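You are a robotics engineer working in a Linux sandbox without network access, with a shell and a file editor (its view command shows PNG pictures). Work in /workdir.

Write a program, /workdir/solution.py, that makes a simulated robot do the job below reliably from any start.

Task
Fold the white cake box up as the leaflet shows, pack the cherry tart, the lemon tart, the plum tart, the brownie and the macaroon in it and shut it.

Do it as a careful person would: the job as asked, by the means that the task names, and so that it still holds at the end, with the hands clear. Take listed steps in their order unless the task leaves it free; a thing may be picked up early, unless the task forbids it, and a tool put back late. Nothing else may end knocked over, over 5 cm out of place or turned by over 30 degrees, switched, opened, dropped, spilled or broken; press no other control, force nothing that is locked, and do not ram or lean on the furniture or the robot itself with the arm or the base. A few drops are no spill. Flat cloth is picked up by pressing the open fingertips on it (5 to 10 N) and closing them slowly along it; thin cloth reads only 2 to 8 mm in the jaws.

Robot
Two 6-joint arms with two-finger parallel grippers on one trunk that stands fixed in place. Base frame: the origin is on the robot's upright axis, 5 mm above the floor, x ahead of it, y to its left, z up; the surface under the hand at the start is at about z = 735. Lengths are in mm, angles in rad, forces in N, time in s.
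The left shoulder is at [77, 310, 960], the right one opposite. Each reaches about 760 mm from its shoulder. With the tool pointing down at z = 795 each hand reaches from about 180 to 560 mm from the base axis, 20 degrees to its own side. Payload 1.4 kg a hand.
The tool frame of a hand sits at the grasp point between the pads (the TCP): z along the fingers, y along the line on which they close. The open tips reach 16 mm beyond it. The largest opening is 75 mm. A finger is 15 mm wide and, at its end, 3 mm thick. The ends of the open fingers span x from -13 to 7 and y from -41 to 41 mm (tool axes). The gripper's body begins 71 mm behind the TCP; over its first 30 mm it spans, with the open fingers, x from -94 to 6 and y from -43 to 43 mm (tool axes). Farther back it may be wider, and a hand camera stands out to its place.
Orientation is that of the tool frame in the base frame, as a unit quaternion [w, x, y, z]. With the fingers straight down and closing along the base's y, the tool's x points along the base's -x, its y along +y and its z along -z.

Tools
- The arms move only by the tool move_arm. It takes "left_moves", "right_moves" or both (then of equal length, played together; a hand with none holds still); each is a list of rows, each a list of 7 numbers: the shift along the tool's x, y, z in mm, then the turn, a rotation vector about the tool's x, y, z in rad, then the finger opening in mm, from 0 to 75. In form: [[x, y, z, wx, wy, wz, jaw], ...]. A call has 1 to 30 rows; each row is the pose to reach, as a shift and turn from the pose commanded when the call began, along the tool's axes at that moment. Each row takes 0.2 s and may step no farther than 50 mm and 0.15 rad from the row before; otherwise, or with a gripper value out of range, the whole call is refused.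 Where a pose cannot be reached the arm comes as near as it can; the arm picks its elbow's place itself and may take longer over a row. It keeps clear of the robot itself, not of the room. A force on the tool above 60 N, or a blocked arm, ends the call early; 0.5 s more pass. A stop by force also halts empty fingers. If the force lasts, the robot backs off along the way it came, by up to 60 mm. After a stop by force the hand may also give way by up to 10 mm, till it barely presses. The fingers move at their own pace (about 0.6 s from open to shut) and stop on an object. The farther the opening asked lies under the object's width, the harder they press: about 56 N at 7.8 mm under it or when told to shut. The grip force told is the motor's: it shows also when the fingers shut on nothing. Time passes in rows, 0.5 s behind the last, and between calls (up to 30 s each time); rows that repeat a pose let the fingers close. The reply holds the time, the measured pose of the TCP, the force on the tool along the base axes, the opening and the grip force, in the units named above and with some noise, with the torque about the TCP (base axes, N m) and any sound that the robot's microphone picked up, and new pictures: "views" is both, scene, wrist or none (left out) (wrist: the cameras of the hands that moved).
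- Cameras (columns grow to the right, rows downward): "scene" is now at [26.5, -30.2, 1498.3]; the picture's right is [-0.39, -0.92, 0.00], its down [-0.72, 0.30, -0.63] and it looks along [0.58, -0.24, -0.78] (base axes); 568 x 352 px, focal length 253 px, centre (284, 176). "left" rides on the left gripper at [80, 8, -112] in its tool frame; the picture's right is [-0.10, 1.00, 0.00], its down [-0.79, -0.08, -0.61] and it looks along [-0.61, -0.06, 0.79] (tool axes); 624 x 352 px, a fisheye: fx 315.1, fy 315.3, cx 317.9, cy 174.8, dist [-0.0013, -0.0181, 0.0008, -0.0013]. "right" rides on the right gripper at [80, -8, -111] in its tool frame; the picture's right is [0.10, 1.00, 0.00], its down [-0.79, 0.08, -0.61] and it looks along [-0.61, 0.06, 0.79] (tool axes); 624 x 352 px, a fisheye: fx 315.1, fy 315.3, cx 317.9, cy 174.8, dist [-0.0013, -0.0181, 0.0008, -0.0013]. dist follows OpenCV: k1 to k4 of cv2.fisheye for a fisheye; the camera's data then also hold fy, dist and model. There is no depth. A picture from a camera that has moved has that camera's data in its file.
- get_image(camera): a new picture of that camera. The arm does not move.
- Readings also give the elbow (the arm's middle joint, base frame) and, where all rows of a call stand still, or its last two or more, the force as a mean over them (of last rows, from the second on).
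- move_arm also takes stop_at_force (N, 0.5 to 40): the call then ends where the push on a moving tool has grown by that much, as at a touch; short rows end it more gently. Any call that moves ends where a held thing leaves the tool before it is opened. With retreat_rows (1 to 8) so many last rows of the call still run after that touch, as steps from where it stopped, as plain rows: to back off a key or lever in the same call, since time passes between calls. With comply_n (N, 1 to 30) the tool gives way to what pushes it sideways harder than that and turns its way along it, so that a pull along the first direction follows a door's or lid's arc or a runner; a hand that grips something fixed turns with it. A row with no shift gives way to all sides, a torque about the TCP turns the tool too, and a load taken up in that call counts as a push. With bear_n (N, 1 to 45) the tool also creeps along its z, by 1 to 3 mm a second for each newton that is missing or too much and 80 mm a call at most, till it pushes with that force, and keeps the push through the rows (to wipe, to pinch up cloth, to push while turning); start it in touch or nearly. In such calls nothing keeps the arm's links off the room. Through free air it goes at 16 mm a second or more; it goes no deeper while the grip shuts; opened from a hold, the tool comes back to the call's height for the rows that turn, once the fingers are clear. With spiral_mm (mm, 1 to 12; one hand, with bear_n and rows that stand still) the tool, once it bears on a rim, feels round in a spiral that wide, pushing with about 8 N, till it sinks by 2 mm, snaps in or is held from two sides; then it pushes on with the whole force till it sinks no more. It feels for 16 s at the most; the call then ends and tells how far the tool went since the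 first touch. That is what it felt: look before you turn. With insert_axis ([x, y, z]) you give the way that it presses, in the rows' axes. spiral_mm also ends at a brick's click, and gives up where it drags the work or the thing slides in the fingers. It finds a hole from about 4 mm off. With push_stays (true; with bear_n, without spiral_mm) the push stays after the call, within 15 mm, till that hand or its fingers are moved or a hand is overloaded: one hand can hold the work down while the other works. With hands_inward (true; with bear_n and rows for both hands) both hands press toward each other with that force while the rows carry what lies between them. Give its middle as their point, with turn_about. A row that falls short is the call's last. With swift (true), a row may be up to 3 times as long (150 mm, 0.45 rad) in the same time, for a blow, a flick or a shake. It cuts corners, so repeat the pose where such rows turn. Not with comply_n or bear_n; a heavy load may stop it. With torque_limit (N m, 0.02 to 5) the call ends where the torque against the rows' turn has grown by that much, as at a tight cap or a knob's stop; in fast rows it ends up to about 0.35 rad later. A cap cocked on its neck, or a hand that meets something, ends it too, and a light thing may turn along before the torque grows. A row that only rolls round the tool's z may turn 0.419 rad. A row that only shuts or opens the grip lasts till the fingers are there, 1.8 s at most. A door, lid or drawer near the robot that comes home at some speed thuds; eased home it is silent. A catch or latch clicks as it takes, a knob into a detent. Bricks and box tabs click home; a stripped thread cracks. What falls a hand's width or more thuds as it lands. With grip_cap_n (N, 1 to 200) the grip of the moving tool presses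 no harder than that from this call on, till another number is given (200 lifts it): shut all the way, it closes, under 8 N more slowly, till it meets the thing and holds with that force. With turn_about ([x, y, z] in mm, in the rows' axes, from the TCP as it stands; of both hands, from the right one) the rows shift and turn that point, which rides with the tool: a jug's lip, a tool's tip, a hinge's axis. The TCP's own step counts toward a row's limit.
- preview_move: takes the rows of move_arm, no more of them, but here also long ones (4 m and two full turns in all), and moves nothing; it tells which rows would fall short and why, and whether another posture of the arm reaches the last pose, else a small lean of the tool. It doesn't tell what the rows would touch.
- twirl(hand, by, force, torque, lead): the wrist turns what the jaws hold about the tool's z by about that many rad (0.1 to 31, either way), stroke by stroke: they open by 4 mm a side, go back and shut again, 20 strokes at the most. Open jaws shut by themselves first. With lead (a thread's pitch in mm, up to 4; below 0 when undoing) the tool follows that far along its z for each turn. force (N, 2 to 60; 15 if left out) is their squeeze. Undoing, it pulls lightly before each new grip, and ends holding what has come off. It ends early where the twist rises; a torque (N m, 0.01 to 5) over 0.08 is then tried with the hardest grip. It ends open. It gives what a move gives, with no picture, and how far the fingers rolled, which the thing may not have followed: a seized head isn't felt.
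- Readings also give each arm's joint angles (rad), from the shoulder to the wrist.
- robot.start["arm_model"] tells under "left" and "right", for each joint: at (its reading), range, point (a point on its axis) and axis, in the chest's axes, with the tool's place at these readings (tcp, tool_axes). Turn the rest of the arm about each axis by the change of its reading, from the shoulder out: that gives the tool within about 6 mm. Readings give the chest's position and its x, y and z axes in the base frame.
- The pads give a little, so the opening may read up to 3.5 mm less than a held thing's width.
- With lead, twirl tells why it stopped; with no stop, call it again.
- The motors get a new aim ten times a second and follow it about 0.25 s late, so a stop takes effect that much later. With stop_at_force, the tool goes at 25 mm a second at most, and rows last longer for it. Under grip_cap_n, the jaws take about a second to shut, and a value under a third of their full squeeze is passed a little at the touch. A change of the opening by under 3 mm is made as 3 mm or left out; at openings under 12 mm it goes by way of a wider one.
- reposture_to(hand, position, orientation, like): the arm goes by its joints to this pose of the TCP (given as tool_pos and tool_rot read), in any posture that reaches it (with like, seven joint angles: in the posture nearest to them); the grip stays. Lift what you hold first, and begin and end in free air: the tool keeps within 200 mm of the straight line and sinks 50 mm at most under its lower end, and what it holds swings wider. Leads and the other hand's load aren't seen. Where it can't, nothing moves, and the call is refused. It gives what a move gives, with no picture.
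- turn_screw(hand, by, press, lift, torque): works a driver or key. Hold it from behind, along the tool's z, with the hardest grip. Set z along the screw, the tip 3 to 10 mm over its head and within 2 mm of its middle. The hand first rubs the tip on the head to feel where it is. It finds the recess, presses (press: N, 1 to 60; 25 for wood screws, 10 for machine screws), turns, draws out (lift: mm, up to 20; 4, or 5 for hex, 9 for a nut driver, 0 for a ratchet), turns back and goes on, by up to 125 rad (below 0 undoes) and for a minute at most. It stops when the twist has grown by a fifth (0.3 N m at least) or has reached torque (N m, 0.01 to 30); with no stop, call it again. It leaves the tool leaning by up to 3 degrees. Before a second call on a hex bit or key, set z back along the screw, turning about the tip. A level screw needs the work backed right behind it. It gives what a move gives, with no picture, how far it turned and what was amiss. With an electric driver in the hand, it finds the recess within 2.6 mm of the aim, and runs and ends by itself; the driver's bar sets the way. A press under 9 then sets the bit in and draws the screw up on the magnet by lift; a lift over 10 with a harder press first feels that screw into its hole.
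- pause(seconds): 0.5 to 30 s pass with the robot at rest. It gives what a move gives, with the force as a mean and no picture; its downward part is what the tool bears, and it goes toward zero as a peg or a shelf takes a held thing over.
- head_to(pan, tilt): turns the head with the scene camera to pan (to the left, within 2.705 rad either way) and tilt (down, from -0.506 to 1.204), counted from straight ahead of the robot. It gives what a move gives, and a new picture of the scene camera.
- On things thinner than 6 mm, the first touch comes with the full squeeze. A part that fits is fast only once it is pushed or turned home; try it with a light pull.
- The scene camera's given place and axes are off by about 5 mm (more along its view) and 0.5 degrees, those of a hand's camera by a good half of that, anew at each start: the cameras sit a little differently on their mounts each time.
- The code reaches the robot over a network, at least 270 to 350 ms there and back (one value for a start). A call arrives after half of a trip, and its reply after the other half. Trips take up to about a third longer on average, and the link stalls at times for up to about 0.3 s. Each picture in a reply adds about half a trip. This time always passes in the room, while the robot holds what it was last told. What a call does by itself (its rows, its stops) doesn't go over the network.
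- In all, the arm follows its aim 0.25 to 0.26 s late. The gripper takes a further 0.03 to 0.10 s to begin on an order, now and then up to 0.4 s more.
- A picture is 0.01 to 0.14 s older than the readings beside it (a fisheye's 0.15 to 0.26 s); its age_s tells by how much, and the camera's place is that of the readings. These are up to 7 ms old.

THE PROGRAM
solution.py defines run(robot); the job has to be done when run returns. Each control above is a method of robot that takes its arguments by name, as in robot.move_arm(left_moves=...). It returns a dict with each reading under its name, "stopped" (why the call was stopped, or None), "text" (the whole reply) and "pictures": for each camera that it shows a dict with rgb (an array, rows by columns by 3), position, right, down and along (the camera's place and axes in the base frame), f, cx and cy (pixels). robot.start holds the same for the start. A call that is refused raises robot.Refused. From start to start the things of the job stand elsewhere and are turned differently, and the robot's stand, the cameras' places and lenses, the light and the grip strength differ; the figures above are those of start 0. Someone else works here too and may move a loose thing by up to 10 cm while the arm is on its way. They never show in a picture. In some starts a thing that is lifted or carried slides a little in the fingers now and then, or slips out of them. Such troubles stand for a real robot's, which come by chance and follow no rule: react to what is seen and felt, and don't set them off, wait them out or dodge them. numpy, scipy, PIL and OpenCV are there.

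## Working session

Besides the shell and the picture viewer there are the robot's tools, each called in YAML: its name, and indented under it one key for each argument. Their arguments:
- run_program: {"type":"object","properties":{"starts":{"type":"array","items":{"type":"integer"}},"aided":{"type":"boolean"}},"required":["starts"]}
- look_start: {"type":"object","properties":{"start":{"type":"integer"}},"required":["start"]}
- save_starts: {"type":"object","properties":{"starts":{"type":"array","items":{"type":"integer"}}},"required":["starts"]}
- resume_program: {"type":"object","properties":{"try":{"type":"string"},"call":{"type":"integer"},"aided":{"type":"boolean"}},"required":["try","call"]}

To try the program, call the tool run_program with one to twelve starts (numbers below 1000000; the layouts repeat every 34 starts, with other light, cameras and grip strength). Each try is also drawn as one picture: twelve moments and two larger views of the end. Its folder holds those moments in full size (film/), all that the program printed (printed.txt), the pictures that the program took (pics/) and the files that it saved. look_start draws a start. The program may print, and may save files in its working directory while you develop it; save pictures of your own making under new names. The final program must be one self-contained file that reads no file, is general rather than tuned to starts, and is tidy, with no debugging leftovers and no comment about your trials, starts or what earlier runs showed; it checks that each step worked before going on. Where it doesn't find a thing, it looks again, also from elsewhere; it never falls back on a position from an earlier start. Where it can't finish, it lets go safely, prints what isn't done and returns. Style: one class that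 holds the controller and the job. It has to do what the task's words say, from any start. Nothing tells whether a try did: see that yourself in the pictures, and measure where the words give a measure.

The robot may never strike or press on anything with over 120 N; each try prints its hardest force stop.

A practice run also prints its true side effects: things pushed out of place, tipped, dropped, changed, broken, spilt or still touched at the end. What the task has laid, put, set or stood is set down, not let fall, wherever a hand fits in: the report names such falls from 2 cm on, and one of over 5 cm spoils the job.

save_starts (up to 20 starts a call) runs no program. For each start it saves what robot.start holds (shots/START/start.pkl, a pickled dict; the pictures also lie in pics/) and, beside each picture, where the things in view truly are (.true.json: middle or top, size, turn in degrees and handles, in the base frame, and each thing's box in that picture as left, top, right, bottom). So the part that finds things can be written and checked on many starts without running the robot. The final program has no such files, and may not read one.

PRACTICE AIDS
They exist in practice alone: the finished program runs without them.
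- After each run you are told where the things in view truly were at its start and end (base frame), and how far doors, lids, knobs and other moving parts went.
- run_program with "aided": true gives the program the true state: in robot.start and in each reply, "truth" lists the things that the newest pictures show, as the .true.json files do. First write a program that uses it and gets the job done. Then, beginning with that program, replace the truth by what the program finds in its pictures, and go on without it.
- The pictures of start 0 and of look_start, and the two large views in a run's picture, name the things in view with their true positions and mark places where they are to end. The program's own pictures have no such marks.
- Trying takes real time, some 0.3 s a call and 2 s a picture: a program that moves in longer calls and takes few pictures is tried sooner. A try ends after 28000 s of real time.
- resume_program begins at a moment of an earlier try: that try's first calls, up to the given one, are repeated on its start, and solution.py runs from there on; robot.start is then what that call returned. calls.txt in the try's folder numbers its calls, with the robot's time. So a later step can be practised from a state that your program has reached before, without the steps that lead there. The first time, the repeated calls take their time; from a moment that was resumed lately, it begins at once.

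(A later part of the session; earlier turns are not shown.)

```bash
cd /workdir; cut -c1-200 runs/145_start26/notes.txt; python3 dev/tp.py 135 | cut -c1-250; python3 dev/tp.py 131 | cut -c1-250; grep -n "FOLDS" -A8 dev/p0_head.py | head -30
```

```text
121 ROLL THE INNER WALL OVER AND LOCK ITS TABS (r+1/-50/12 l+1/45/0) room 11 cpu 1
122   see 0.69   ERR box[ 0.5 -6.2 -2.6] -0.8 t0 ERR top 70/5 ERR inner 0/71
124   bend front plan 84 jaw 58 w 58 g 0.1
126   see 0.63 top=76 moved [-1.3 -3.6  0.3]  ERR box[  0.2 -10.8  -2.7] -0.5 t0 ERR front 81/88 ERR top 76/5 ERR inner 0/71
127 [[-36, 37], [2, -3]] -47 F [-1.  6. 18.] w 52.4 g 0.1 [88, 9, 98, 89, 89, 79, 82] [457.0, -118.0, 739.0] 0 tab -47.3/38.6
128 [[-36, 37], [2, -3]] -47 F [-1.  6. 16.] w 52.6 g 0.1 [91, 9, 97, 91, 91, 79, 82] [457.0, -119.0, 739.0] 0 tab -45.0/37.4
129 !! stopped in row 9 (left hand): the force on the tool passed its limit at 60  roll_down
129 FAIL a move ended early (stopped in row 9 (left hand): the force on the tool passed its limit at 60 N (the readings ['double_wall:1443', 'roll_down:1367', 'move:474']
135 END t 610 cpu 4
135_11 r+1/0/0 Pg10 39/14>14/-1 | Bg5 49/11>22/-0 | Bg10 62/12>28/0 | Bg7 73/12>35/1 | Bg0 124/7>68/1 
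135_18 r+1/0/0 Pg10 39/14>15/-1 | Bg10 52/13>22/-0 | Bg9 61/12>28/-0 | Bg8 70/12>33/1 | Bg0 95/12>46/1 | Bg0 128/7>70/1 
135_21 r+1/0/0 Pg10 38/14>14/-1 | Bg11 49/13>20/-1 | Bg10 59/13>27/-0 | Bg9 70/12>31/0 | Bg1 83/12>35/0 | Bg0 91/11>44/1 | Bg0 124/8>68/1 
135_26 r+1/0/0 Pg7 15/36>1/13 | Bg9 12/58>4/26 | Bg0 13/84>4/41 | Bg0 15/129>5/71 JAM
135_28 r+1/0/12 Pg7 40/14>15/-1 | Bg11 53/13>23/-0 | Bg7 65/12>30/0 | Bg8 77/12>32/0 | Bg0 88/12>44/1 | Bg0 122/8>67/1 
135_34 r+1/0/0 Pg8 41/14>16/-1 | Bg9 54/13>24/-0 | Bg7 66/12>31/0 | Bg0 84/12>37/0 | Bg0 124/7>69/1 
135_43 r+1/0/0 Pg0 0/0>0/0 | Pg5 33/13>12/-1 | Bg4 48/13>20/-1 | Bg0 68/13>32/0 | Bg0 92/11>44/1 | Bg0 126/7>70/1 
135_48 r+1/0/0 Pg8 39/14>14/-1 | Bg8 46/14>19/-1 | Bg7 56/13>25/-0 | Bg7 65/12>30/0 | Bg6 77/12>34/0 | Bg0 87/11>43/1 | Bg0 123/7>68/1 
135_57 r+1/0/0 Pg5 38/17>14/2 | Bg5 51/17>22/3 | Bg10 65/17>25/4 | Bg9 72/16>34/6 | Bg0 115/12>63/5 
135_67 r+1/0/0 Pg10 40/14>15/-1 | Bg10 53/14>23/-0 | Bg6 64/12>30/0 | Bg0 81/12>34/-0 | Bg0 92/11>41/0 | Bg0 130/8>72/1 
135_75 r+1/0/0 Pg7 40/14>15/-1 | Bg8 52/12>23/-1 | Bg7 62/12>29/0 | Bg0 82/12>33/-0 | Bg0 96/10>45/0 | Bg0 122/7>68/1 
131_10 r+1/0/22 Pg6 40/14>16/-1 | Bg7 49/14>21/-1 | Bg9 60/13>27/-0 | Bg8 71/12>30/0 | Bg8 79/11>38/1 | Bg0 123/8>67/1 
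131_11 r+1/0/0 Pg10 38/14>14/-1 | Bg5 49/12>21/-1 | Bg10 59/12>27/0 | Bg10 68/10>32/1 | Bg6 77/11>35/1 | Bg0 122/7>67/1 
131_12 r+1/0/0 Pg7 40/14>15/-1 | Bg10 51/12>22/-1 | Bg7 62/12>28/0 | Bg9 73/12>36/1 | Bg0 122/7>67/1 
131_13 r+1/0/0 Pg8 41/14>15/-1 | Bg6 52/14>22/-1 | Bg7 63/11>30/-0 | Bg8 72/12>34/1 | Bg0 124/7>68/1 
131_15 r+1/0/0 Pg7 35/13>13/-1 | Bg5 48/13>20/-1 | Bg6 57/12>25/-0 | Bg0 74/13>34/1 | Bg0 95/11>46/1 | Bg0 128/8>70/1 
131_19 r+1/0/0 Pg10 39/14>15/-1 | Bg10 50/12>22/-1 | Bg6 60/13>27/-1 | Bg8 69/12>33/1 | Bg6 77/10>38/1 | Bg0 125/7>68/1 
131_3 r+1/0/0 Pg7 39/14>14/-1 | Bg10 51/13>22/-0 | Bg11 64/12>30/0 | Bg9 75/11>31/-0 | Bg1 86/12>41/1 | Bg0 125/7>68/1 
131_33 r+1/0/0 Pg8 39/14>14/-1 | Bg10 45/13>18/-1 | Bg7 53/13>23/-1 | Bg8 60/12>27/-0 | Bg6 68/10>32/0 | Bg0 85/12>37/1 | Bg0 116/8>64/1 
131_34 r+1/0/0 Pg6 38/14>14/-1 | Bg8 50/14>22/-0 | Bg8 63/12>29/0 | Bg1 79/12>35/0 | Bg0 94/11>40/0 | Bg0 126/8>70/1 JAM
131_36 r+1/0/0 Pg4 38/14>14/-1 | Bg8 48/12>21/-1 | Bg8 58/12>26/-0 | Bg7 66/11>31/0 | Bg0 85/12>36/0 | Bg0 125/7>69/1 
131_41 r+1/0/0 Pg10 39/14>14/-1 | Bg8 50/13>21/-1 | Bg7 60/12>27/-0 | Bg0 82/12>39/1 | Bg0 125/8>69/1 
131_8 r+1/0/0 Pg0 2/-1>2/-1 | Pg6 38/14>14/-1 | Bg7 47/13>19/-1 | Bg7 55/12>25/-1 | Bg0 70/12>33/1 | Bg0 93/11>42/0 | Bg0 124/8>68/1 
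286:FOLDS = {'side': (163, 84, 75), 'top': (135, 52, 52), 'front': (84, 26, 26), 'wing': (165, 87, 83), 'flap': (112, 48, 48)}
287-
288-# Angles and spreads of the creases that the locked front wall holds.
289-LOCKED = {'front': (89, 1), 'top': (88, 1), 'inner': (91, 1), 'sideR': (88.5, 1), 'sideL': (88.5, 1), 'fearR': (90, 1), 'fearL': (90, 1)}
290-
291-# Angles from which to start looking for a panel that hangs on another one of unknown angle.
292-GUESSES = {'inner': (0, 30, 57, 99), 'lid': (0, 15, 30, 45, 60, 95)}
293-
294-# Room to spare for a hand: no more than AMPLE is looked for, and with less than ENOUGH the box is moved.
```

```bash
cd /workdir/dev; python3 - <<'E'
import pickle
L=pickle.load(open('../runs/145_start26/log.pkl','rb'))
for name,r,e in L:
    if e and e['n'] in (129,):
        print(r['stopped']); print({k:v for k,v in r.items() if 'ft_force' in k or 'width' in k or 'grasp' in k or 'moment' in k}); print(len(e['args']['left_moves']),[ [round(v,2) for v in m] for m in e['args']['left_moves'][:10:3]])
        print([(t['name'][15:],t.get('now')) for t in r['truth'] if 'now' in t])
E
sed -n '/def move/,/def clearance/p' p1_arm.py
```

```text
stopped in row 9 (left hand): the force on the tool passed its limit at 60 N (the readings are from after the stop); the commanded pose is now the measured one
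{'left_ft_force': [0.4, 1.3, 1.9], 'left_moment': [-0.07, 0.0, -0.04], 'left_gripper_width': 47.5, 'left_grasp_force': 1.7, 'right_ft_force': [0.1, -0.4, 1.0], 'right_moment': [0.04, 0.13, -0.06], 'right_gripper_width': 59.0, 'right_grasp_force': 0.0}
22 [[3.58, 25.67, 2.82, -0.08, 0.01, -0.01, 52.0], [21.7, 114.45, 4.3, -0.37, 0.04, 0.0, 52.0], [10.89, 82.76, 7.94, -0.43, 0.01, 0.05, 50.0], [6.15, 66.62, 12.26, -0.45, -0.0, 0.05, 47.0]]
[('right front ear', 89.0), ('left front ear', 89.1), ('front wall', 87.6), ('inner wall', 107.2), ('wall top', 10.8), ('right side', 81.1), ('left side', 83.0), ('right back ear', 89.6), ('left back ear', 89.3)]
    def move(self, speed=200., hold=0, views=None, grip=None, slips=4, **ways):
        """Takes one or both hands through their waypoints, and holds the last for some rows.

        The robot stops when the card slides out of a grip; the move is then taken up again, so many times at most.
        """
        rows = {hand: self.rows(hand, way, speed) for hand, way in ways.items()}
        count = max(map(len, rows.values())) + hold
        rows = {hand: own + own[-1:] * (count - len(own)) for hand, own in rows.items()}
        aims = {hand: np.vstack([self.aim[hand], self.aims(hand, own)]) for hand, own in rows.items()}
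        poses = {hand: [self.forward(hand, q)[0] for q in own] for hand, own in aims.items()}
        places = [0.]
        for k in range(count):
            size = np.max([np.linalg.norm(gap(own[k], own[k + 1]).reshape(2, 3), axis=1) / [48, .144] for own in poses.values()])
            places += list(np.linspace(k, k + 1, int(size) + 2)[1:])
        for first in range(1, len(places), 30):
            part = places[first:first + 30]
            arguments = {'views': views} if views and part[-1] == count else {}
            if grip:
                arguments['grip_cap_n'] = grip
            sent = {hand: np.transpose([np.interp(part, range(count + 1), own) for own in aims[hand].T]) for hand in rows}
            for hand in rows:
                back = inverse(self.forward(hand, self.aim[hand])[0])
                moves = [back @ self.forward(hand, q)[0] for q in sent[hand]]
                arguments[hand + '_moves'] = [[*map(float, M[:3, 3]), *map(float, rotvec(M[:3, :3])),
                                               float(rows[hand][int(np.ceil(place)) - 1].jaw)] for M, place in zip(moves, part)]
            reply = self.call('move_arm', **arguments)
            for hand in rows:
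                self.aim[hand], self.goal[hand] = sent[hand][-1], rows[hand][int(np.ceil(part[-1])) - 1]
            if reply['stopped'] or 'out of reach' in reply['text']:
                rest = {hand: [way] for hand, way in self.goal.items() if way.push.any()}
                for hand in HANDS if reply['stopped'] else rows:
                    self.aim[hand], self.goal[hand] = self.joints(hand), Way(self.tool(hand), self.goal[hand].jaw)
                    self.adrift.add(hand)
                slip = re.search(r'row (\d+).*left the tool', reply['stopped'] or '')
                if not (slip and slips):
                    raise Trouble(f"a move ended early ({reply['stopped'] or 'out of reach'})")
                done = min(int(part[int(slip[1]) - 1]), count - 1)
                return self.move(speed, 0, views, grip, slips - 1, **rest | {hand: own[done:] for hand, own in rows.items()})
        return reply

    # ------------------------------------------------------------------ keeping clear

    @staticmethod
    def skin_points():
        """Points all over the flat blank, for each panel."""
        skin = {}
        for name, (_, _, _, outline) in PANELS.items():
            low, high = np.min(outline, 0) + .5, np.max(outline, 0) - .5
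            grid = np.stack(np.meshgrid(*(np.linspace(a, b, int((b - a) / 11) + 2) for a, b in zip(low, high))), -1)
            grid = grid.reshape(-1, 2)[inside(outline, grid.reshape(-1, 2))]
            skin[name] = np.c_[grid, np.full(len(grid), CARD / 2)]
        return skin

    def box_points(self, x=None):
        box = self.box(x)
        return np.vstack([apply(box @ M, self.skin[name]) for name, M in self.panel_poses(x).items()])

    def arm_points(self, hand, way=None):
        """Points all over a hand and points along its arm's links: as they are now, or at a waypoint."""
        q = self.joints(hand) if way is None else self.solve(hand, way.pose, leeway=.1)
        tool, _, joints = self.forward(hand, q + self.x[OFFSETS[hand]])
        finger = FILLED[0] + [0, (way or self.goal[hand]).jaw / 2, 0]
        return (apply(tool, np.vstack([finger, finger * [1, -1, 1], *FILLED[1:]])),
                np.linspace(joints[1:4], joints[2:5], 6).reshape(-1, 3))

    def off_trunk(self, hand, way):
        """How far from the trunk the hand is commanded at a waypoint."""
        q = self.solve(hand, way.pose, leeway=.1)
        if q is None:
            return -1000.
        x, y, z = (apply(self.forward(hand, self.sprung(hand, q, way.push))[0], np.vstack(self.hand_parts(way.jaw))) - self.chest).T
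        return np.max([x - 178, np.minimum(z + 50, x - 110), np.abs(y) - 470], 0).min()

    def clearance(self, hand, way, points, other=None):
```

```bash
cd /workdir/dev; sed -n '1,175p' p4_fold.py
```

```text
    # ------------------------------------------------------------------ placing fingers at a crease

    def crease(self, name, along=0.):
        """A frame on the underside of a panel's crease: x along it, y away from the parent, z up from the parent."""
        parent, point, away, _ = PANELS[name]
        R = np.array([[away[1], -away[0], 0], [*away, 0], UP]).T
        return self.box() @ self.panel_poses()[parent] @ pose(R, [*point, 0]) @ pose(p=[along, 0, 0])

    @staticmethod
    def fingertip(frame, stance, point, tilt, jaw, force=(0, 0), offset=0.):
        """The end of the fingers at a point (out, up) from a crease, exerting a force (out, up) there.

        The jaws close across the crease, and the tilt raises the outer finger. The offset tells how far
        outward from the middle of the jaws the point lies.
        """
        R = about([1, 0, 0], tilt)
        point, force = np.array([stance.along, *point]), frame[:3, 1:3] @ force
        M = (frame @ pose(R @ about([0, 1, 0], -stance.flip * stance.pitch), point + .1 * abs(stance.pitch) * R[:, 2])
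             @ pose(np.diag([-stance.flip, stance.flip, -1.]), [0, -offset, 0]) @ pose(p=-TIP))
        return Way(M, float(np.clip(jaw, 0, 75)), np.r_[force, np.cross(apply(frame, point) - M[:3, 3], force)])

    def astride(self, frame, stance, inset, tilt, jaw, height=0., press=0., share=0., shove=0.):
        """The inner fingertip on the card inside a crease, the outer one beyond it, where it bears a share of the press."""
        way = self.fingertip(frame, stance, (-inset - 2.5, CARD + height), tilt, jaw, (-shove, -press), -jaw / 2 - 2.5)
        return way._replace(push=way.push - np.r_[0, 0, 0, share * press * jaw * frame[:3, 0]])

    @staticmethod
    def stances(hands, alongs, pitches):
        """All stances of these kinds, those from early in each list first."""
        stances = [Stance(*kind) for kind in product(hands, (1, -1), alongs, pitches)]
        return sorted(stances, key=lambda s: 3 * hands.index(s.hand) + .7 * alongs.index(s.along) + 2 * pitches.index(s.pitch))

    def hover(self, hand, make):
        """Brings a hand to the waypoint that make() gives and looks, till the box is seen to have stayed."""
        for _ in range(4):
            way = make()
            self.see(self.travel(hand, way.pose, way.jaw, hold=2, views='both', grip=200))
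            if np.linalg.norm(gap(way.pose, make().pose) * [1, 1, .3, 100, 100, 100]) < 15:
                return
        raise Trouble('the box keeps moving')

    # ------------------------------------------------------------------ bending a flap against a braced finger

    def profile(self, name):
        """Length and angle of a flap out to the corner that a finger takes; how far out and up the flap reaches."""
        poses = self.panel_poses()
        to_crease = inverse(self.crease(name)) @ self.box()
        chain = {'top': ('top', 'inner'), 'front': ('front', 'top', 'inner')}.get(name, (name,))
        ends = [apply(to_crease @ poses[part], [*(np.add(PANELS[part][1], LENGTH[part] * np.array(PANELS[part][2]))), CARD / 2])
                for part in chain]
        y, z = ends[int(name == 'top' or name == 'front' and self.angle(name) < FLAT)][1:] - [0, CARD / 2]
        return np.hypot(y, z), np.degrees(np.arctan2(z, y)), max(0., *(end[1] for end in ends)), max(end[2] for end in ends)

    @staticmethod
    def stroke(length, inset, start, target):
        """Tilts, jaw openings and flap angles of a stroke.

        The hand first rolls the flap up without sliding on its edge; if the flap is then steep enough
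        to slide, the jaws close on to the target.
        """
        def edge(angle, tilt):
            """The opening at which the outer finger touches the flap, and how far up the finger its edge lies."""
            root = polar(CARD / 2, angle - 90 - tilt) + polar(inset + 2.5, -tilt) + polar(CARD / 2, -90 - tilt)
            end = root + polar(length, angle - tilt)
            at_tip = root[0] + (end[0] - root[0]) * np.clip(-root[1] / (end[1] - root[1] + 1e-9), 0, 1)
            return max(end[0], at_tip if angle > 90 else 0) - 2.5, end[1]

        first = -np.degrees(np.arctan2(CARD, length + inset + 6)) if start < FLAT else 0.
        path, angle, grip = [], start, edge(start, first)[1]
        for tilt in np.linspace(first, TILT, 9):
            while angle < min(target, 88 + tilt) and edge(angle + .5, tilt)[1] <= grip:
                angle += .5
            path.append((tilt, edge(angle, tilt)[0], angle))
        if angle > STEEP:
            path += [(TILT, edge(step, TILT)[0], step) for step in np.linspace(angle, target, int(abs(target - angle) / 9) + 2)[1:]]
        return path

    def flap_stance(self, name):
        frame, points = self.crease(name), self.obstacles(box=False)

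        def room(stance):
            at = partial(self.astride, frame, stance, 36)
            ways = [self.astride(frame, stance, 22, HEEL, 75, press=PRESS, share=.5), at(TILT, 18, press=PRESS),
                    at(TILT, 60, press=PRESS), at(0, 75, 90 if name == 'front' else 75)]
            least = self.room(stance.hand, ways, points)
            return least + 12 * (least > 8 and not stance.pitch)

        alongs = {'side': (0, -25, 25, -50, 50), 'wing': (0, -25, 25), 'flap': (0, -25, 25)}.get(name[:4], (0,))
        return self.roomiest(self.stances(('right', 'left'), alongs, (0, 12, 22)), room)

    def side_stance(self, pick):
        """Of the sides still to be folded, the one that pick (max or min) takes by its room."""
        names = sorted(('sideR', 'sideL'), key=self.angle)
        plans = {name: self.flap_stance(name) for name in names[:1 + int(self.angle(names[1]) < 74)]}
        name = pick(sorted(plans, reverse=True), key=lambda each: min(plans[each][0], AMPLE))
        return plans[name][0], (name, plans[name][1])

    def level_on(self, hand, at, axis):
        """Rolls a pressing hand from its outer fingertip towards the inner one. Returns the tilt at which both bear."""
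        most = -np.inf
        for tilt in np.arange(HEEL, 1.5, .7):
            moment = axis @ self.move(**{hand: [at(tilt)]})[hand + '_moment']
            most = max(most, moment)
            if moment < most - .6:
                return tilt - .35
        return HEEL + 1 if most < 0 else -2.

    def approach(self, name, stance, target):
        """Brings a hand over a flap. Returns the stroke to make and the maker of its waypoints."""
        def plan():
            length, start, extent, height = self.profile(name)
            inset = min(48. if name == 'front' else 36., 68 - extent)
            at = partial(self.astride, self.crease(name), stance, inset)
            return at(0, 75, max(height + 20, 58)), self.stroke(length, inset, max(0., start), target + start - self.angle(name)), at

        if np.linalg.norm(gap(self.goal[stance.hand].pose, plan()[0].pose) * [1, 1, .3, 100, 100, 100]) > 25:
            self.hover(stance.hand, lambda: plan()[0])
        return plan()

    def prise(self, name, stance, misses):
        """Lifts a flat flap by friction on its edge, with the outer fingertip starting on the table. Returns as bend does.

        The top of the front wall is pinched gently, or the crease next to it would bend in its stead.
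        """
        def bearable(press):
            way = at(HEEL, 75, press=press, share=.5)
            return self.off_trunk(hand, way) > 2 and (press <= PRESS + 6 or self.give(hand, self.joints(hand), way.push)[1] < .19)

        above, ((_, width, start), *path), at = self.approach(name, stance, 90)
        hand, gentle, spare = stance.hand, name == 'top', at.args[2] - 10
        pinch, gentle_pinch, most, shove = PRISES[misses]
        press = next((press for press in np.arange(most - 6 * gentle, PRESS, -3) if bearable(press)), PRESS)
        pressing, shove = partial(at, jaw=75, press=press, share=.5), shove - 3 * self.slippery
        self.move(**{hand: [above, at(HEEL, 75, 10), at(HEEL, 75, 2)._replace(speed=30), pressing(HEEL)]}, speed=100)
        first = self.level_on(hand, pressing, self.crease(name)[:3, 0])
        ways = [pressing(first + 6.5 * part, share=.5 - .2 * part, shove=shove * min(6 * part, 1))._replace(jaw=width - spare)
                for part in np.linspace(-.25, 1, 21).clip(0) ** 1.5]
        path = [point for point in path if first + 7 < point[0] and (gentle or point[0] < 17)]
        ways += [pressing(tilt, jaw=jaw, share=.35 * (1 - tilt / TILT), shove=shove)._replace(jaw=jaw - spare) for tilt, jaw, _ in path]
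        self.move(**{hand: ways}, speed=20, grip=gentle_pinch if gentle else pinch)
        return path[-1][2] - start + self.angle(name), at

    def bend(self, name, stance, target):
        """One stroke on a flap that stands off the table; it stays held. Returns the angle planned and the maker of the waypoints."""
        above, ((_, width, start), *path), at = self.approach(name, stance, target)
        _, last_jaw, last_angle = path[-1]
        reached, low = last_angle - start + self.angle(name), name not in ('front', 'top') and start < 20
        through, spare = reached > target - 3, 9 + 9 * low
        ways = [above._replace(speed=100), at(0, 75, 5)._replace(speed=100), at(0, 75, -1)._replace(speed=30), at(0, 75, press=PRESS),
                *[at(0, width, press=PRESS)._replace(jaw=width - spare)] * 5]
        for tilt, jaw, angle in path:
            pinch = jaw - spare * (angle < last_angle - 5 or not through)
            way = at(tilt, jaw, press=PRESS, shove=-1.5 * self.slippery)
            ways.append(way._replace(jaw=float(np.clip(pinch, last_jaw * through, 75))))
        self.move(**{stance.hand: ways}, speed=45 - 15 * low, hold=8 if through else 1, grip=8 if name == 'top' else 13 + 2 * low)
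        return reached, at

    def unbend(self, hand, at, height):
        """Lets a bent flap go, rises and takes pictures."""
        jaw, tilt = self.reading[hand + '_gripper_width'], np.degrees(np.linalg.norm(gap(at(0, 75).pose, self.goal[hand].pose)[3:]))
        ways = [at(tilt - 4, min(jaw + 15, 75), press=PRESS), at(tilt / 2, min(max(jaw + 15, 65), 75), press=PRESS / 2),
                at(0, 75, press=8), at(0, 75, 3), at(0, 75, height)]
        return self.move(**{hand: ways}, speed=90, hold=2, grip=200, views='both')

    def fold_flap(self, name, stance):
        """Strokes a flap till it is seen to rest steeply enough. Once the card has slid on the table, the strokes hold it back."""
        target, wanted, enough = FOLDS[name.rstrip('RL')]
        self.calibrate(stance.hand)
        self.park(OTHER[stance.hand])
        misses = 0
        for _ in range(18):
            before = self.angle(name)
            if before >= (enough if misses else wanted) or misses == len(PRISES):
                break
```

```bash
cd /workdir/dev; python3 - <<'E'
import pickle,glob
for f in sorted(glob.glob('../runs/135_start*/log.pkl')):
    L=pickle.load(open(f,'rb')); out=[]
    for name,r,e in L:
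        if e and 'tag' in e and 'prise' in e['tag'] and 'level_on' not in e['tag']:
            T={t['name'][15:]:t.get('now') for t in r.get('truth',[]) if 'now' in t}
            if e['pre'].get('left')==14: out.append((e['n'],r['right_gripper_width'],r['right_grasp_force'],T.get('wall top'),T.get('inner wall')))
    print(f[8:19],out)
E
```

```text
135_start11 [(102, 75.1, 0.1, -0.1, 0.1), (103, 74.5, 0.2, -0.1, 0.1), (110, 65.8, 6.0, 14.6, 13.3), (111, 60.6, 10.0, 39.0, 14.3)]
135_start18 [(99, 74.9, 0.0, 0.3, -0.0), (100, 74.5, 0.0, 0.3, -0.0), (106, 63.6, 5.1, 15.7, 13.7), (107, 58.9, 9.9, 38.8, 14.3)]
135_start21 [(111, 75.0, 0.2, -0.0, 0.1), (112, 74.2, 0.1, -0.0, 0.1), (119, 64.8, 6.8, 14.7, 13.5), (120, 60.0, 10.5, 38.1, 14.3)]
135_start26 [(97, 74.7, 0.0, -0.0, 0.1), (98, 74.2, 0.1, -0.0, 0.1), (104, 63.2, 16.8, 14.0, 14.6), (105, 52.4, 7.3, 14.6, 36.1)]
135_start28 [(93, 75.0, 0.0, 0.4, -0.0), (94, 74.4, 0.0, 0.4, -0.0), (101, 65.7, 7.8, 15.6, 13.9), (102, 60.8, 7.4, 40.5, 14.2)]
135_start34 [(100, 74.8, 0.1, 0.4, -0.0), (101, 74.2, 0.1, 0.4, -0.0), (107, 65.7, 8.3, 15.7, 14.1), (108, 60.3, 8.3, 41.3, 14.3)]
135_start43 [(137, 74.9, 0.0, -0.1, 0.1), (138, 74.1, 0.1, -0.1, 0.1), (144, 54.2, 0.1, 0.2, 0.0), (145, 48.0, 0.0, 0.2, 0.0), (147, 74.5, 0.1, 0.2, 0.0), (152, 62.4, 10.3, 14.9, 14.1), (153, 49.1, 4.6, 32.7, 13.4)]
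135_start48 [(102, 74.9, 0.0, -0.1, 0.1), (103, 74.5, 0.1, -0.1, 0.1), (109, 64.2, 5.9, 15.3, 13.8), (110, 59.7, 8.2, 38.9, 14.3)]
135_start50 []
135_start57 [(106, 75.0, 0.1, 0.0, -0.0), (107, 74.2, 0.1, 0.0, -0.0), (112, 63.8, 10.4, 15.2, 15.0), (113, 59.0, 5.1, 38.3, 16.6)]
135_start67 [(112, 75.0, 0.2, -0.1, 0.0), (113, 74.3, 0.1, -0.1, 0.0), (119, 64.9, 5.3, 15.9, 13.9), (120, 59.8, 9.6, 39.7, 14.3)]
135_start75 [(105, 74.9, 0.1, -0.0, 0.1), (106, 74.2, 0.1, -0.0, 0.1), (111, 64.0, 6.0, 15.1, 13.7), (112, 58.7, 7.0, 39.7, 14.2)]
```

```bash
cd /workdir; python3 - <<'E'
import re
p='dev/p4_fold.py'; s=open(p).read()
old=s[s.index('        """With the outer fingertip braced at the front wall'):s.index('        def at(lean, jaw, foot')]
new='''        """With the outer fingertip braced at the front wall's foot, the inner one levels the inner wall and rolls it over."""
        frame = self.crease('front')

'''
s=s.replace(old,new)
s=s.replace("finer([(62, 60), (51, 57), flat], 3)), at(*flat, force=(-8, -20))]","finer([(62, 60), (51, 57), (42, 60)], 3)), at(42, 60, force=(-8, -20))]")
s=s.replace("finer([flat, (35, flat[1] / 2 + 24), (30, 47)","finer([(42, 60), (35, 54), (30, 47)")
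s=s.replace("grip=8 if name == 'top' else","grip=4 if name == 'top' else")
open(p,'w').write(s)
E
grep -n "(42, 60)" dev/p4_fold.py dev/old/p4_135.py | cut -c1-200; dev/part.sh 135_26 106 'crease the top' 'roll the inner'
```

```text
dev/p4_fold.py:289:                 *(at(*point, force=(-12, -12)) for point in finer([(62, 60), (51, 57), (42, 60)], 3)), at(42, 60, force=(-8, -20))]
dev/p4_fold.py:290:        path = finer([(42, 60), (35, 54), (30, 47), (26, 39), (22, 31), (17, 23)], 3)
dev/old/p4_135.py:284:                 *(at(*point, force=(-12, -12)) for point in finer([(62, 60), (51, 57), (42, 60)], 3)), at(42, 60, force=(-8, -20))]
dev/old/p4_135.py:285:        path = finer([(42, 60), (35, 54), (30, 47), (26, 39), (22, 31), (17, 23)], 3)
```

resume_program:
  try: "135_start26"
  call: 106
  aided: true

```text
start 26: the program ran to its end; ended at 645 s after 36 calls; force stops 0; side effects: none; picture: runs/146_start26/film.png
truly, at the start (base frame, mm): white cake box middle [478.0, -201.0, 739.0], turned -165.0 degrees; cherry tart middle [501.0, 255.0, 760.0], turned 151.0 degrees; white cake box inside top [478.0, -203.0, 740.0], turned -165.0 degrees; lemon tart middle [570.0, 216.0, 760.0], turned -172.0 degrees; plum tart middle [640.0, 176.0, 760.0], turned -135.0 degrees; brownie middle [495.0, 173.0, 761.0], turned 159.0 degrees; macaroon middle [573.0, 128.0, 762.0], turned 151.0 degrees; white cake box right front ear middle [337.0, -125.0, 739.0], turned to 0.0 degrees (shut 90.0, open 0.0); white cake box wall top middle [445.0, -74.0, 739.0], turned to -0.0 degrees (shut 90.0, open 0.0); white cake box inner wall middle [439.0, -52.0, 739.0], turned to 0.0 degrees (shut 90.0, open 0.0); white cake box front wall middle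 [451.0, -98.0, 739.0], turned to -0.0 degrees (shut 90.0, open 0.0); white cake box right side middle [365.0, -231.0, 739.0], turned to 0.0 degrees (shut 90.0, open 0.0); white cake box right back ear middle [392.0, -334.0, 739.0], turned to 0.0 degrees (shut 90.0, open 0.0); white cake box left front ear middle [564.0, -67.0, 739.0], turned to 0.0 degrees (shut 90.0, open 0.0); white cake box back wall middle [505.0, -305.0, 739.0], turned to -0.0 degrees (shut 90.0, open 0.0); white cake box left side middle [591.0, -172.0, 739.0], turned to 0.0 degrees (shut 90.0, open 0.0)
truly, at the end (base frame, mm): white cake box middle [462.0, -136.0, 739.0], turned -146.0 degrees; cherry tart middle [501.0, 255.0, 760.0], turned 151.0 degrees; white cake box inside top [463.0, -137.0, 740.0], turned -146.0 degrees; lemon tart middle [570.0, 216.0, 760.0], turned -172.0 degrees; plum tart middle [640.0, 176.0, 760.0], turned -135.0 degrees; brownie middle [495.0, 173.0, 761.0], turned 159.0 degrees; macaroon middle [573.0, 128.0, 762.0], turned 151.0 degrees; white cake box right lid wing middle [492.0, -371.0, 739.0], turned to 0.2 degrees (shut 90.0, open 0.0); white cake box right back ear middle [447.0, -247.0, 761.0], turned to 89.6 degrees (shut 90.0, open 0.0); white cake box right side middle [381.0, -191.0, 759.0], turned to 84.4 degrees (shut 90.0, open 0.0)
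truly, parts that move: white cake box right front ear turns from 90 (shut) to 0 (open) degrees: 0 at the start, -22.2 to 146.7 on the way, 81.4 at the end; white cake box wall top turns from 90 (shut) to 0 (open) degrees: -0 at the start, -0.1 to 14.6 on the way, 3.8 at the end; white cake box inner wall turns from 90 (shut) to 0 (open) degrees: 0 at the start, 0 to 135.3 on the way, 74.6 at the end; white cake box front wall turns from 90 (shut) to 0 (open) degrees: -0 at the start, -0.1 to 87.5 on the way, 47 at the end; white cake box right side turns from 90 (shut) to 0 (open) degrees: 0 at the start, 0 to 146.3 on the way, 84.4 at the end; white cake box right back ear turns from 90 (shut) to 0 (open) degrees: 0 at the start, -22.5 to 172 on the way, 89.6 at the end; white cake box left front ear turns from 90 (shut) to 0 (open) degrees: 0 at the start, -23.6 to 151.5 on the way, 83.3 at the end; white cake box back wall turns from 90 (shut) to 0 (open) degrees: -0 at the start, -0.4 to 0.2 on the way, -0 at the end
```

```bash
cd /workdir; cut -c1-150 runs/146_start26/notes.txt | head -40; python3 dev/tp.py 146 | cut -c1-250
```

```text
106 CREASE THE TOP OF THE FRONT WALL r+1/0/0 room 24 cpu 0
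107   bend top plan 60 jaw 51 w 56 g 2.6
108   see 0.85 top=21   ERR box[ 1.  -6.8 -2.3] -0.7 t0 ERR top 21/2 ERR inner 0/24
109   bend top plan 74 jaw 46 w 47 g 1.9
110   see 0.77 top=38   ERR box[ 0.6 -6.9 -2.3] -0.7 t0 ERR top 38/4 ERR inner 0/38
112   bend top plan 135 jaw 23 w 21 g 0.0
113   see 0.69 top=71   ERR box[ 0.5 -6.7 -2.4] -1.8 t0 ERR top 71/4 ERR inner 0/74
113 FOLD THE FRONT WALL UP r+1/0/0 room 53 cpu 0
114   bend front plan 42 jaw 42 w 55 g 11.7
115   see 0.76 front=12   ERR box[-0.2 -6.3 -2.5] -1.7 t0 ERR top 71/4 ERR inner 0/74
116   bend front plan 62 jaw 45 w 57 g 10.3
117   see 0.76 front=22   ERR box[-0.  -6.6 -2.5] -1.8 t0 ERR top 71/4 ERR inner 0/74
118   bend front plan 83 jaw 51 w 52 g 1.5
119   see 0.69 front=24   ERR box[ 0.7 -8.3 -2.6] -1.8 t0 ERR front 24/36 ERR top 71/4 ERR inner 0/74
120   bend front plan 84 jaw 51 w 51 g 0.1
121   see 0.66 front=36   ERR box[ 0.4 -7.8 -2.7] -0.7 t0 ERR top 71/3 ERR inner 0/74
121 ROLL THE INNER WALL OVER AND LOCK ITS TABS (r+1/-50/12 l+1/45/0) room 11 cpu 1
122   see 0.76   ERR box[ 0.9 -7.5 -2.7] -0.8 t0 ERR top 72/3 ERR inner 0/74
124   bend front plan 84 jaw 55 w 54 g 0.0
126   see 0.63 top=77   ERR box[ 1.1 -9.8 -2.7] -0.5 t0 ERR front 82/88 ERR top 77/3 ERR inner 0/74
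127 [[-45, 39], [1, -3]] -43 F [ 1.  7. 18.] w 59.2 g 0.1 [87, 6, 94, 89, 89, 78, 82] [457.0, -119.0, 739.0] 0 tab -46.9/43.6
128 [[-44, 39], [1, -2]] -43 F [ 1.  6. 19.] w 59.0 g 0.1 [47, 9, 104, 84, 83, 79, 82] [461.0, -124.0, 739.0] 0 tab -78.9/51.2
129 [[-34, 4], [7, -10]] -18 F [-1.  7. 31.] w 40.1 g 36.2 [49, 7, 114, 91, 88, 87, 87] [460.0, -133.0, 740.0] 0 tab -76.2/45.4
130 [[-45, 39], [1, -2]] -42 F [-0.  8. 21.] w 59.8 g 0.1 [46, 8, 111, 82, 83, 85, 86] [460.0, -131.0, 739.0] 0 tab -78.7/47.8
131 !! stopped in row 16 (right hand): the held thing left the tool; the commanded roll_down
132 [[-35, 4], [4, -10]] -19 F [ 2.  4. 33.] w 39.2 g 31.1 [50, 8, 116, 87, 87, 90, 90] [460.0, -135.0, 739.0] 0 tab -75.0/43.2
133 [[-47, 39], [-1, -3]] -43 F [-1.  9. 20.] w 59.9 g 0.1 [48, 7, 114, 84, 84, 87, 87] [460.0, -133.0, 739.0] 0 tab -77.4/45.8
134 [[-37, 4], [3, -10]] -19 F [-0.  8. 32.] w 39.2 g 35.4 [52, 7, 117, 102, 102, 90, 90] [460.0, -135.0, 739.0] 0 tab -73.9/42.7
135 [[-48, 39], [-3, -3]] -43 F [-0.  4. 20.] w 59.9 g 0.1 [47, 7, 115, 85, 85, 88, 88] [460.0, -134.0, 739.0] 0 tab -77.5/45.3
136 FAIL the inner wall jams on the ears ['double_wall:1440', 'roll_down:1371']
142 END t 645 cpu 7
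146_26 r+1/0/0 Bg3 14/54>2/24 | Bg2 10/78>4/38 | Bg0 14/135>4/74 JAM
```

```bash
cd /workdir; sed -i "s/grip=4 if name == 'top' else/grip=8 if name == 'top' else/" dev/p4_fold.py; cat dev/e_grip.py; cat dev/mac.py; ls runs | tail -32 | tr '\n' ' '; for d in runs/137_*; do echo $d; grep -v "^... *\(see\|tips\)" $d/notes.txt | cut -c1-230 | grep -v " at \[" | head -12; done 2>/dev/null | head -50
```

```text
def jaws(s,h,jaw,rows=1,cap=200,**k):
    s.goal[h]=s.goal[h]._replace(jaw=float(jaw)); t=s.reading['t']
    r=s.call('move_arm',grip_cap_n=cap,**{h+'_moves':[[0.]*6+[float(jaw)]]*rows},**k)
    return f"{r[h+'_gripper_width']:.0f}:{r[h+'_grasp_force']}"+'*'*bool(r['stopped']),r['t']-t
def exp(s):
    s.survey(); s.draw_board()
    s.berth=lambda hand: np.r_[400,60*(1 if hand=='left' else -1),s.x[2]+50]
    done=[]
    def set_jaws(h,jaw,rows):
        if kind in done: return
        done.append(kind)
        for cap,wide in ((1,24),(1,5),(2.5,24),(2.5,5)):
            out=[];ts=[]
            for i in range(6):
                jaws(s,h,PASTRIES[kind].width+wide,6,cap); a,t=jaws(s,h,0,1 if i<2 else 9,cap); ts.append(round(t,1))
                if i<2: a+='>'+jaws(s,h,0,5,cap)[0]
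                out.append(a)
            s.say('@',kind[:4],cap,wide,*out,ts[:2])
    s.set_jaws=set_jaws; s.holds=lambda *a: True
    for kind in ('cherry tart','brownie','macaroon'):
        try:
            h,start,end=s.take(kind)
            s.set_down(h,kind,start)
        except Trouble as t: s.failed('x',t)
"""mac.py pattern: grips of pastries"""
import sys; sys.path.insert(0,'/workdir/dev')
from ov import *
for run in runs(sys.argv[1]):
    L=load(run)
    for i,(nm,r,e) in enumerate(L):
        if e and e.get('args',{}).get('grip_cap_n')==2.5:
            s,r,e=at(L,e['n']); h='left' if 'left_moves' in e['args'] else 'right'
            T=s.tool(h); G=s.goal[h].pose; p=S.apply(T,S.TIP-5*S.UP); g=S.apply(G,S.TIP-5*S.UP)
            k=min(s.loose,key=lambda k:np.linalg.norm(s.loose[k][:2]-p[:2]))
            if len(sys.argv)>2 and sys.argv[2] not in k: continue
            t=s.truth.get(k); r2=L[i+1][1]
            print(run,e['n'],k,'tip-goal',(p-g).round(1),'tip-est',(p-s.loose[k][:3]).round(1),'level',round(s.loose[k][2]-s.x[2],1),'w',r[h+'_gripper_width'],'g',r[h+'_grasp_force'],'next',r2[h+'_gripper_width'],r2[h+'_grasp_force'],bool(r2['stopped']),t and t['size'])
135_start26 135_start28 135_start34 135_start43 135_start48 135_start50 135_start57 135_start67 135_start75 136_start20 136_start22 136_start28 136_start67 137_start11 137_start20 137_start67 138_start50 139_start50 140_start50 141_start50 142_start50 143_start19 143_start20 143_start26 143_start31 143_start32 143_start40 143_start43 143_start50 144_start50 145_start26 146_start26 runs/137_start11
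 28 @ cher 1 24 41:4.1>41:2.9 44:0.9>44:1.2 43:0.7 43:1.1 43:1.1 44:0.9 [3.2, 2.6]
 42 @ cher 1 5 44:8.7>42:1.0 44:0.7>44:0.4 40:2.2 40:3.0 44:0.5 39:3.1 [1.3, 1.4]
 56 @ cher 2.5 24 43:9.1>40:2.8 42:12.4>40:2.2 42:1.9 40:2.8 40:2.6 40:2.7 [2.6, 2.8]
 70 @ cher 2.5 5 42:2.2>41:1.9 42:11.4>39:3.5 39:4.7 38:4.2 39:3.5 41:2.0 [1.7, 1.5]
 70   grip 59 0.0 40.9 2.0
 90 @ brow 1 24 39:8.0>36:6.2 38:3.8>38:3.9 40:0.8 37:4.8 38:3.3 37:4.9 [2.4, 2.7]
104 @ brow 1 5 39:2.3>39:2.4 39:1.4>39:1.8 38:2.1 39:1.4 40:1.0 39:0.9 [1.4, 1.4]
118 @ brow 2.5 24 38:3.6>38:3.7 38:3.8>38:3.9 38:3.7 38:4.4 39:2.6 38:3.7 [2.7, 2.6]
132 @ brow 2.5 5 36:7.1>36:5.7 39:1.5>39:1.7 38:2.8 37:4.6 37:3.8 38:2.6 [1.4, 1.2]
132   grip 57 0.0 38.0 2.6
154 @ maca 1 24 40:0.4>33:4.7 34:3.1>34:2.8 34:3.8 32:5.4 33:1.7 34:1.1 [2.8, 3.2]
168 @ maca 1 5 32:2.3>32:2.6 32:2.1>33:2.3 32:2.9 33:2.4 32:3.9 33:2.0 [1.8, 2.0]
runs/137_start20
 27 @ cher 1 24 44:3.4>44:3.8 45:1.6>45:2.0 44:3.8 43:5.8 43:5.2 44:3.8 [2.6, 2.6]
 41 @ cher 1 5 45:1.1>45:1.8 45:0.7>45:1.2 46:0.6 46:0.6 44:2.6 45:1.0 [1.4, 1.4]
 55 @ cher 2.5 24 44:4.0>44:3.8 44:3.0>44:2.9 44:3.6 42:5.5 44:3.8 44:3.7 [2.6, 2.8]
 69 @ cher 2.5 5 45:1.4>45:1.8 44:10.2>42:7.0 45:1.5 43:6.3 45:2.0 42:6.1 [1.2, 1.2]
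 69   grip 59 0.0 42.2 6.1
 91 @ brow 1 24 38:1.9>38:1.8 38:2.0>38:2.7 38:1.9 36:4.7 38:2.5 40:0.2 [2.6, 2.6]
105 @ brow 1 5 38:2.2>38:2.1 38:1.3>38:1.7 36:5.2 39:1.1 38:1.8 39:0.6 [1.4, 1.4]
119 @ brow 2.5 24 38:2.5>38:2.1 37:2.7>37:2.0 37:3.6 38:2.3 38:2.8 38:2.4 [2.8, 2.6]
133 @ brow 2.5 5 37:3.1>37:4.0 37:3.8>37:3.4 38:2.0 38:1.4 37:2.9 37:3.3 [1.6, 1.2]
133   grip 59 0.0 37.0 3.3
153 @ maca 1 24 41:3.2>41:3.2 40:18.1>40:5.1 41:1.6 40:4.9 40:4.5 40:4.9 [3.0, 2.6]
167 @ maca 1 5 41:2.5>41:3.0 41:1.9>41:1.7 41:3.3 40:4.0 41:3.1 41:1.9 [1.4, 1.2]
runs/137_start67
 15 BOARD [661.3 114.5] -> [624.3 118. ]
 36 @ cher 1 24 43:0.5>43:1.1 42:3.9>42:1.5 43:1.2 43:0.5 43:1.2 42:1.9 [2.9, 2.7]
 50 @ cher 1 5 43:2.6>43:1.4 45:0.1>35:21.2 35:3.2 39:0.9 38:0.9 39:0.4 [1.3, 1.5]
 64 @ cher 2.5 24 38:1.7>34:4.8 37:6.1>36:2.1 36:2.8 36:1.6 36:2.3 37:2.2 [3.3, 3.2]
 78 @ cher 2.5 5 34:6.2>34:4.8 38:11.0>36:3.2 34:4.2 36:3.0 34:4.1 36:2.9 [2.3, 1.8]
 78   grip 59 0.0 36.1 2.9
100 @ brow 1 24 37:3.9>36:2.0 38:1.4>38:1.0 36:2.1 37:1.8 38:1.9 36:2.4 [2.5, 2.6]
114 @ brow 1 5 36:3.1>36:2.6 38:1.4>38:1.6 38:1.1 36:2.0 34:3.9 39:0.5 [1.5, 1.5]
128 @ brow 2.5 24 37:1.7>33:5.5 35:6.1>34:3.6 34:4.2 34:4.4 34:4.1 34:3.9 [2.5, 2.7]
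142 @ brow 2.5 5 35:2.9>35:3.1 36:2.1>36:1.9 35:3.0 37:1.9 35:3.1 37:1.7 [1.8, 1.3]
142   grip 59 0.0 36.8 1.7
164 @ maca 1 24 39:1.7>39:2.1 40:1.6>40:1.0 40:1.2 39:1.9 39:1.5 40:1.0 [2.9, 2.7]
```

```bash
cd /workdir; for r in 124 131 134 135; do echo "== $r"; for d in runs/${r}_*; do echo -n "${d#runs/} "; grep -h "  grip [0-9]\|FAIL.*\(slipped\|did not close\)" $d/notes.txt | sed 's/^ *[0-9]* *grip //; s/^ *[0-9]* *FAIL the \([a-z]*\).*/FAIL-\1/' | tr '\n' '|' | cut -c1-200; echo; done; done; ls runs/135_start67; cat dev/sm.sh
```

```text
== 124
124_start14 
124_start16 FAIL-macaroon|

124_start19 
124_start3 
124_start32 
124_start9 
== 131
131_start10 
131_start11 
131_start12 
131_start13 
131_start15 
131_start19 
131_start3 
131_start33 
131_start34 
131_start36 
131_start41 
131_start8 
== 134
134_start17 7 44.1 43.0 1.8|5 44.1 41.6 2.1|5 44.9 43.4 1.6|6 38.1 36.8 1.7|8 40.9 39.9 2.4|

134_start18 
134_start20 4 45.7 44.6 2.3|4 44.9 43.6 3.3|2 46.5 44.9 1.9|5 39.7 38.3 1.8|5 41.7 40.6 2.4|

134_start21 6 44.1 43.0 1.9|7 44.1 42.8 1.6|6 44.1 42.8 1.7|11 34.1 32.8 1.9|8 40.9 39.6 2.1|

134_start22 8 41.7 39.3 1.6|6 43.3 40.7 1.9|10 41.7 37.2 5.3|8 42.5 39.9 1.6|6 38.9 39.3 2.0|7 41.3 40.3 2.6|

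134_start24 4 44.9 43.4 1.8|7 44.1 41.4 2.5|9 41.7 39.5 3.4|7 44.1 43.1 2.3|7 38.1 37.0 1.9|9 40.5 38.9 2.4|

134_start25 4 45.7 44.3 2.2|4 44.9 43.5 2.3|4 45.7 43.9 2.0|3 40.5 39.1 1.7|8 40.5 39.5 3.4|

134_start26 9 42.5 41.9 2.1|3 45.7 44.1 1.6|9 42.5 40.0 3.7|7 37.3 36.2 5.4|6 37.3 34.9 1.7|8 40.9 39.6 2.1|

134_start28 9 41.7 39.4 1.8|8 43.3 40.3 1.8|8 43.3 40.9 1.6|17 36.1 33.2 4.0|11 40.9 40.0 5.8|9 42.5 35.6 4.3|8 42.5 43.1 1.6|6 38.9 37.5 1.9|8 40.9 39.7 2.2|

134_start34 FAIL-jaws|10 41.7 38.9 2.5|

134_start67 8 42.5 40.1 2.6|8 43.3 35.3 11.9|10 40.9 38.2 3.0|

134_start75 9 42.5 39.8 1.6|9 42.5 40.2 1.9|16 36.9 37.0 1.8|

== 135
135_start11 4 0.0 39.7 2.5|2 0.0 39.7 3.0|2 0.0 41.2 2.6|3 0.0 38.0 3.1|23 38.9 37.4 3.8|

135_start18 FAIL-jaws|2 0.0 37.8 3.1|2 0.0 36.7 4.4|3 0.0 39.4 1.6|4 0.0 37.1 1.9|12 40.9 39.8 2.9|

135_start21 3 0.0 41.6 3.2|3 0.0 37.2 6.4|3 0.0 41.4 3.1|4 0.0 35.6 2.0|19 39.7 39.0 2.5|

135_start26 
135_start28 4 0.0 35.6 2.2|4 0.0 34.7 2.5|FAIL-lemon|3 0.0 35.6 1.9|4 0.0 33.8 3.6|3 0.0 37.2 1.8|11 41.3 40.3 1.7|

135_start34 3 0.0 38.6 2.0|4 0.0 37.7 2.5|3 0.0 37.5 3.3|2 0.0 34.0 3.5|15 40.1 39.2 3.2|

135_start43 2 0.0 39.8 2.1|3 0.0 39.4 1.9|3 0.0 37.4 3.0|4 0.0 32.8 3.8|7 41.7 40.2 1.8|

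135_start48 4 0.0 39.1 3.5|3 0.0 38.4 5.3|

135_start50 
135_start57 3 0.0 41.0 2.1|4 0.0 41.5 2.4|2 0.0 41.0 1.9|3 0.0 35.5 1.7|FAIL-brownie|FAIL-jaws|4 0.0 34.5 3.6|4 0.0 34.8 3.1|12 40.9 39.5 1.6|

135_start67 4 0.0 41.4 1.8|3 0.0 39.9 3.5|2 0.0 39.7 2.9|2 0.0 33.2 5.4|13 40.9 39.5 2.2|

135_start75 2 0.0 35.5 2.2|4 0.0 33.1 3.7|4 0.0 33.3 4.1|4 0.0 35.7 3.2|

calls.txt
film
film.png
log.pkl
notes.txt
pics
printed.txt
solution.py
#!/bin/bash
# sm.sh RUN : failures and stops of each start
for d in /workdir/runs/$1_start*; do echo "== ${d##*/}: slides $(grep -c 'SLIDE\|DRAG' $d/notes.txt)"; grep -E 'FAIL|EXC|END|!!' $d/notes.txt | grep -v 'held thing left' | sed 's/  */ /g' | cut -c1-${W:-170} | head -${N:-12}; cat $d/printed.txt | tail -1 | cut -c1-100; done
```

```bash
cd /workdir; for s in 22 24 26 34 67 75; do echo "== $s"; sed -n '/PACK THE CHERRY/,$p' runs/134_start$s/notes.txt | grep "FAIL\|grip\|!!" | sed 's/  */ /g' | cut -c1-130 | head -9; done
```

```text
== 22
262 !! stopped in row 5 (left hand): the held thing left the tool; the commanded p close_on
263 !! stopped in row 6 (left hand): the held thing left the tool; the commanded p close_on
264 !! stopped in row 6 (left hand): the held thing left the tool; the commanded p close_on
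265 !! stopped in row 5 (left hand): the held thing left the tool; the commanded p close_on
265 grip 8 41.7 39.3 1.6
268 FAIL the cherry tart is not where it was ['pack:1899', 'find_near:2187', 'find_near:1758']
283 !! stopped in row 6 (left hand): the held thing left the tool; the commanded p close_on
284 !! stopped in row 6 (left hand): the held thing left the tool; the commanded p close_on
284 grip 6 43.3 40.7 1.9
== 24
233 grip 4 44.9 43.4 1.8
249 !! stopped in row 6 (left hand): the held thing left the tool; the commanded p close_on
249 grip 7 44.1 41.4 2.5
252 FAIL the lemon tart is not where it was ['pack:1899', 'find_near:2187', 'find_near:1758']
269 !! stopped in row 6 (left hand): the held thing left the tool; the commanded p close_on
270 !! stopped in row 6 (left hand): the held thing left the tool; the commanded p close_on
270 grip 9 41.7 39.5 3.4
285 grip 7 44.1 43.1 2.3
300 grip 7 38.1 37.0 1.9
== 26
249 grip 9 42.5 41.9 2.1
261 grip 3 45.7 44.1 1.6
277 !! stopped in row 5 (left hand): the held thing left the tool; the commanded p close_on
278 !! stopped in row 5 (left hand): the held thing left the tool; the commanded p close_on
278 grip 9 42.5 40.0 3.7
293 grip 7 37.3 36.2 5.4
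296 FAIL the brownie is not where it was ['pack:1899', 'find_near:2187', 'find_near:1758']
313 !! stopped in row 5 (left hand): the held thing left the tool; the commanded p close_on
313 grip 6 37.3 34.9 1.7
== 34
237 FAIL the jaws did not close on the cherry tart ['pack:1887', 'take:1866', 'close_on:2175', 'close_on:1851']
246 FAIL the cherry tart is not where it was ['pack:1887', 'take:1871', 'find_near:2187', 'find_near:1758']
250 FAIL there is no place at which the arms reach the box ['make_room:2166', 'make_room:1666', 'drag:2170', 'drag:1623']
253 grip (sideR r+1/0/0 0) 13 of 13
273 !! stopped in row 6 (left hand): the held thing left the tool; the commanded p close_on
274 !! stopped in row 5 (left hand): the held thing left the tool; the commanded p close_on
274 grip 10 41.7 38.9 2.5
277 FAIL the cherry tart is not where it was ['pack:1899', 'find_near:2187', 'find_near:1758']
== 67
240 !! stopped in row 4 (left hand): the held thing left the tool; the commanded p close_on
241 !! stopped in row 6 (left hand): the held thing left the tool; the commanded p close_on
241 grip 8 42.5 40.1 2.6
244 FAIL the cherry tart is not where it was ['pack:1899', 'find_near:2187', 'find_near:1758']
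263 !! stopped in row 6 (left hand): the held thing left the tool; the commanded p close_on
263 grip 8 43.3 35.3 11.9
266 FAIL the cherry tart is not where it was ['pack:1899', 'find_near:2187', 'find_near:1758']
271 FAIL there is no place at which the arms reach the box ['make_room:2166', 'make_room:1666', 'drag:2170', 'drag:1623']
289 !! stopped in row 5 (left hand): the held thing left the tool; the commanded p close_on
== 75
264 !! stopped in row 6 (left hand): the held thing left the tool; the commanded p close_on
265 !! stopped in row 5 (left hand): the held thing left the tool; the commanded p close_on
266 !! stopped in row 6 (left hand): the held thing left the tool; the commanded p close_on
266 grip 9 42.5 39.8 1.6
269 FAIL the cherry tart is not where it was ['pack:1899', 'find_near:2187', 'find_near:1758']
288 !! stopped in row 4 (left hand): the held thing left the tool; the commanded p close_on
289 !! stopped in row 6 (left hand): the held thing left the tool; the commanded p close_on
289 grip 9 42.5 40.2 1.9
292 FAIL the cherry tart is not where it was ['pack:1899', 'find_near:2187', 'find_near:1758']
```

```bash
cd /workdir; cat > dev/e_grip.py <<'E'
def jaws(s,h,seq,cap=2.5):
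    s.goal[h]=s.goal[h]._replace(jaw=float(seq[-1]))
    r=s.call('move_arm',grip_cap_n=cap,**{h+'_moves':[[0.]*6+[float(j)] for j in seq]})
    return f"{r[h+'_gripper_width']:.0f}:{r[h+'_grasp_force']:.0f}"+'*'*bool(r['stopped'])
def exp(s):
    s.survey(); s.draw_board()
    s.berth=lambda hand: np.r_[400,60*(1 if hand=='left' else -1),s.x[2]+50]
    done=[]
    def set_jaws(h,jaw,rows):
        if kind in done: return
        done.append(kind); W=PASTRIES[kind].width; top=W+.5
        out=[]
        for i in range(8):
            for j in np.arange(top,W-14,-.8):
                jaws(s,h,[j+4.5]*2); a=jaws(s,h,[j]*4)
                if s.reading[h+'_grasp_force']>.7: break
            top=j+.8
            out.append(a+'>'+jaws(s,h,[0])+'>'+jaws(s,h,[0]*5)); jaws(s,h,[W+6]*4)
        s.say('@',kind[:4],'A',*out); out=[]
        for i in range(8):
            jaws(s,h,[W+7]*4); seq=list(np.repeat(np.arange(W+3.9-i*.4,W-16,-3.1),3))
            out.append(jaws(s,h,seq))
        s.say('@',kind[:4],'B',*out); out=[]
        for i in range(3):
            jaws(s,h,[W+7]*4)
            out.append('>'.join(jaws(s,h,[j]) for j in np.arange(W+1-i,W-12,-3.1)))
        s.say('@',kind[:4],'C',*out); out=[]
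    s.set_jaws=set_jaws; s.holds=lambda *a: True
    for kind in ('cherry tart','macaroon'):
        try:
            h,start,end=s.take(kind)
            s.set_down(h,kind,start)
        except Trouble as t: s.failed('x',t)
E
dev/mk.sh dev/e_grip.py
```

```text
(no output)
```

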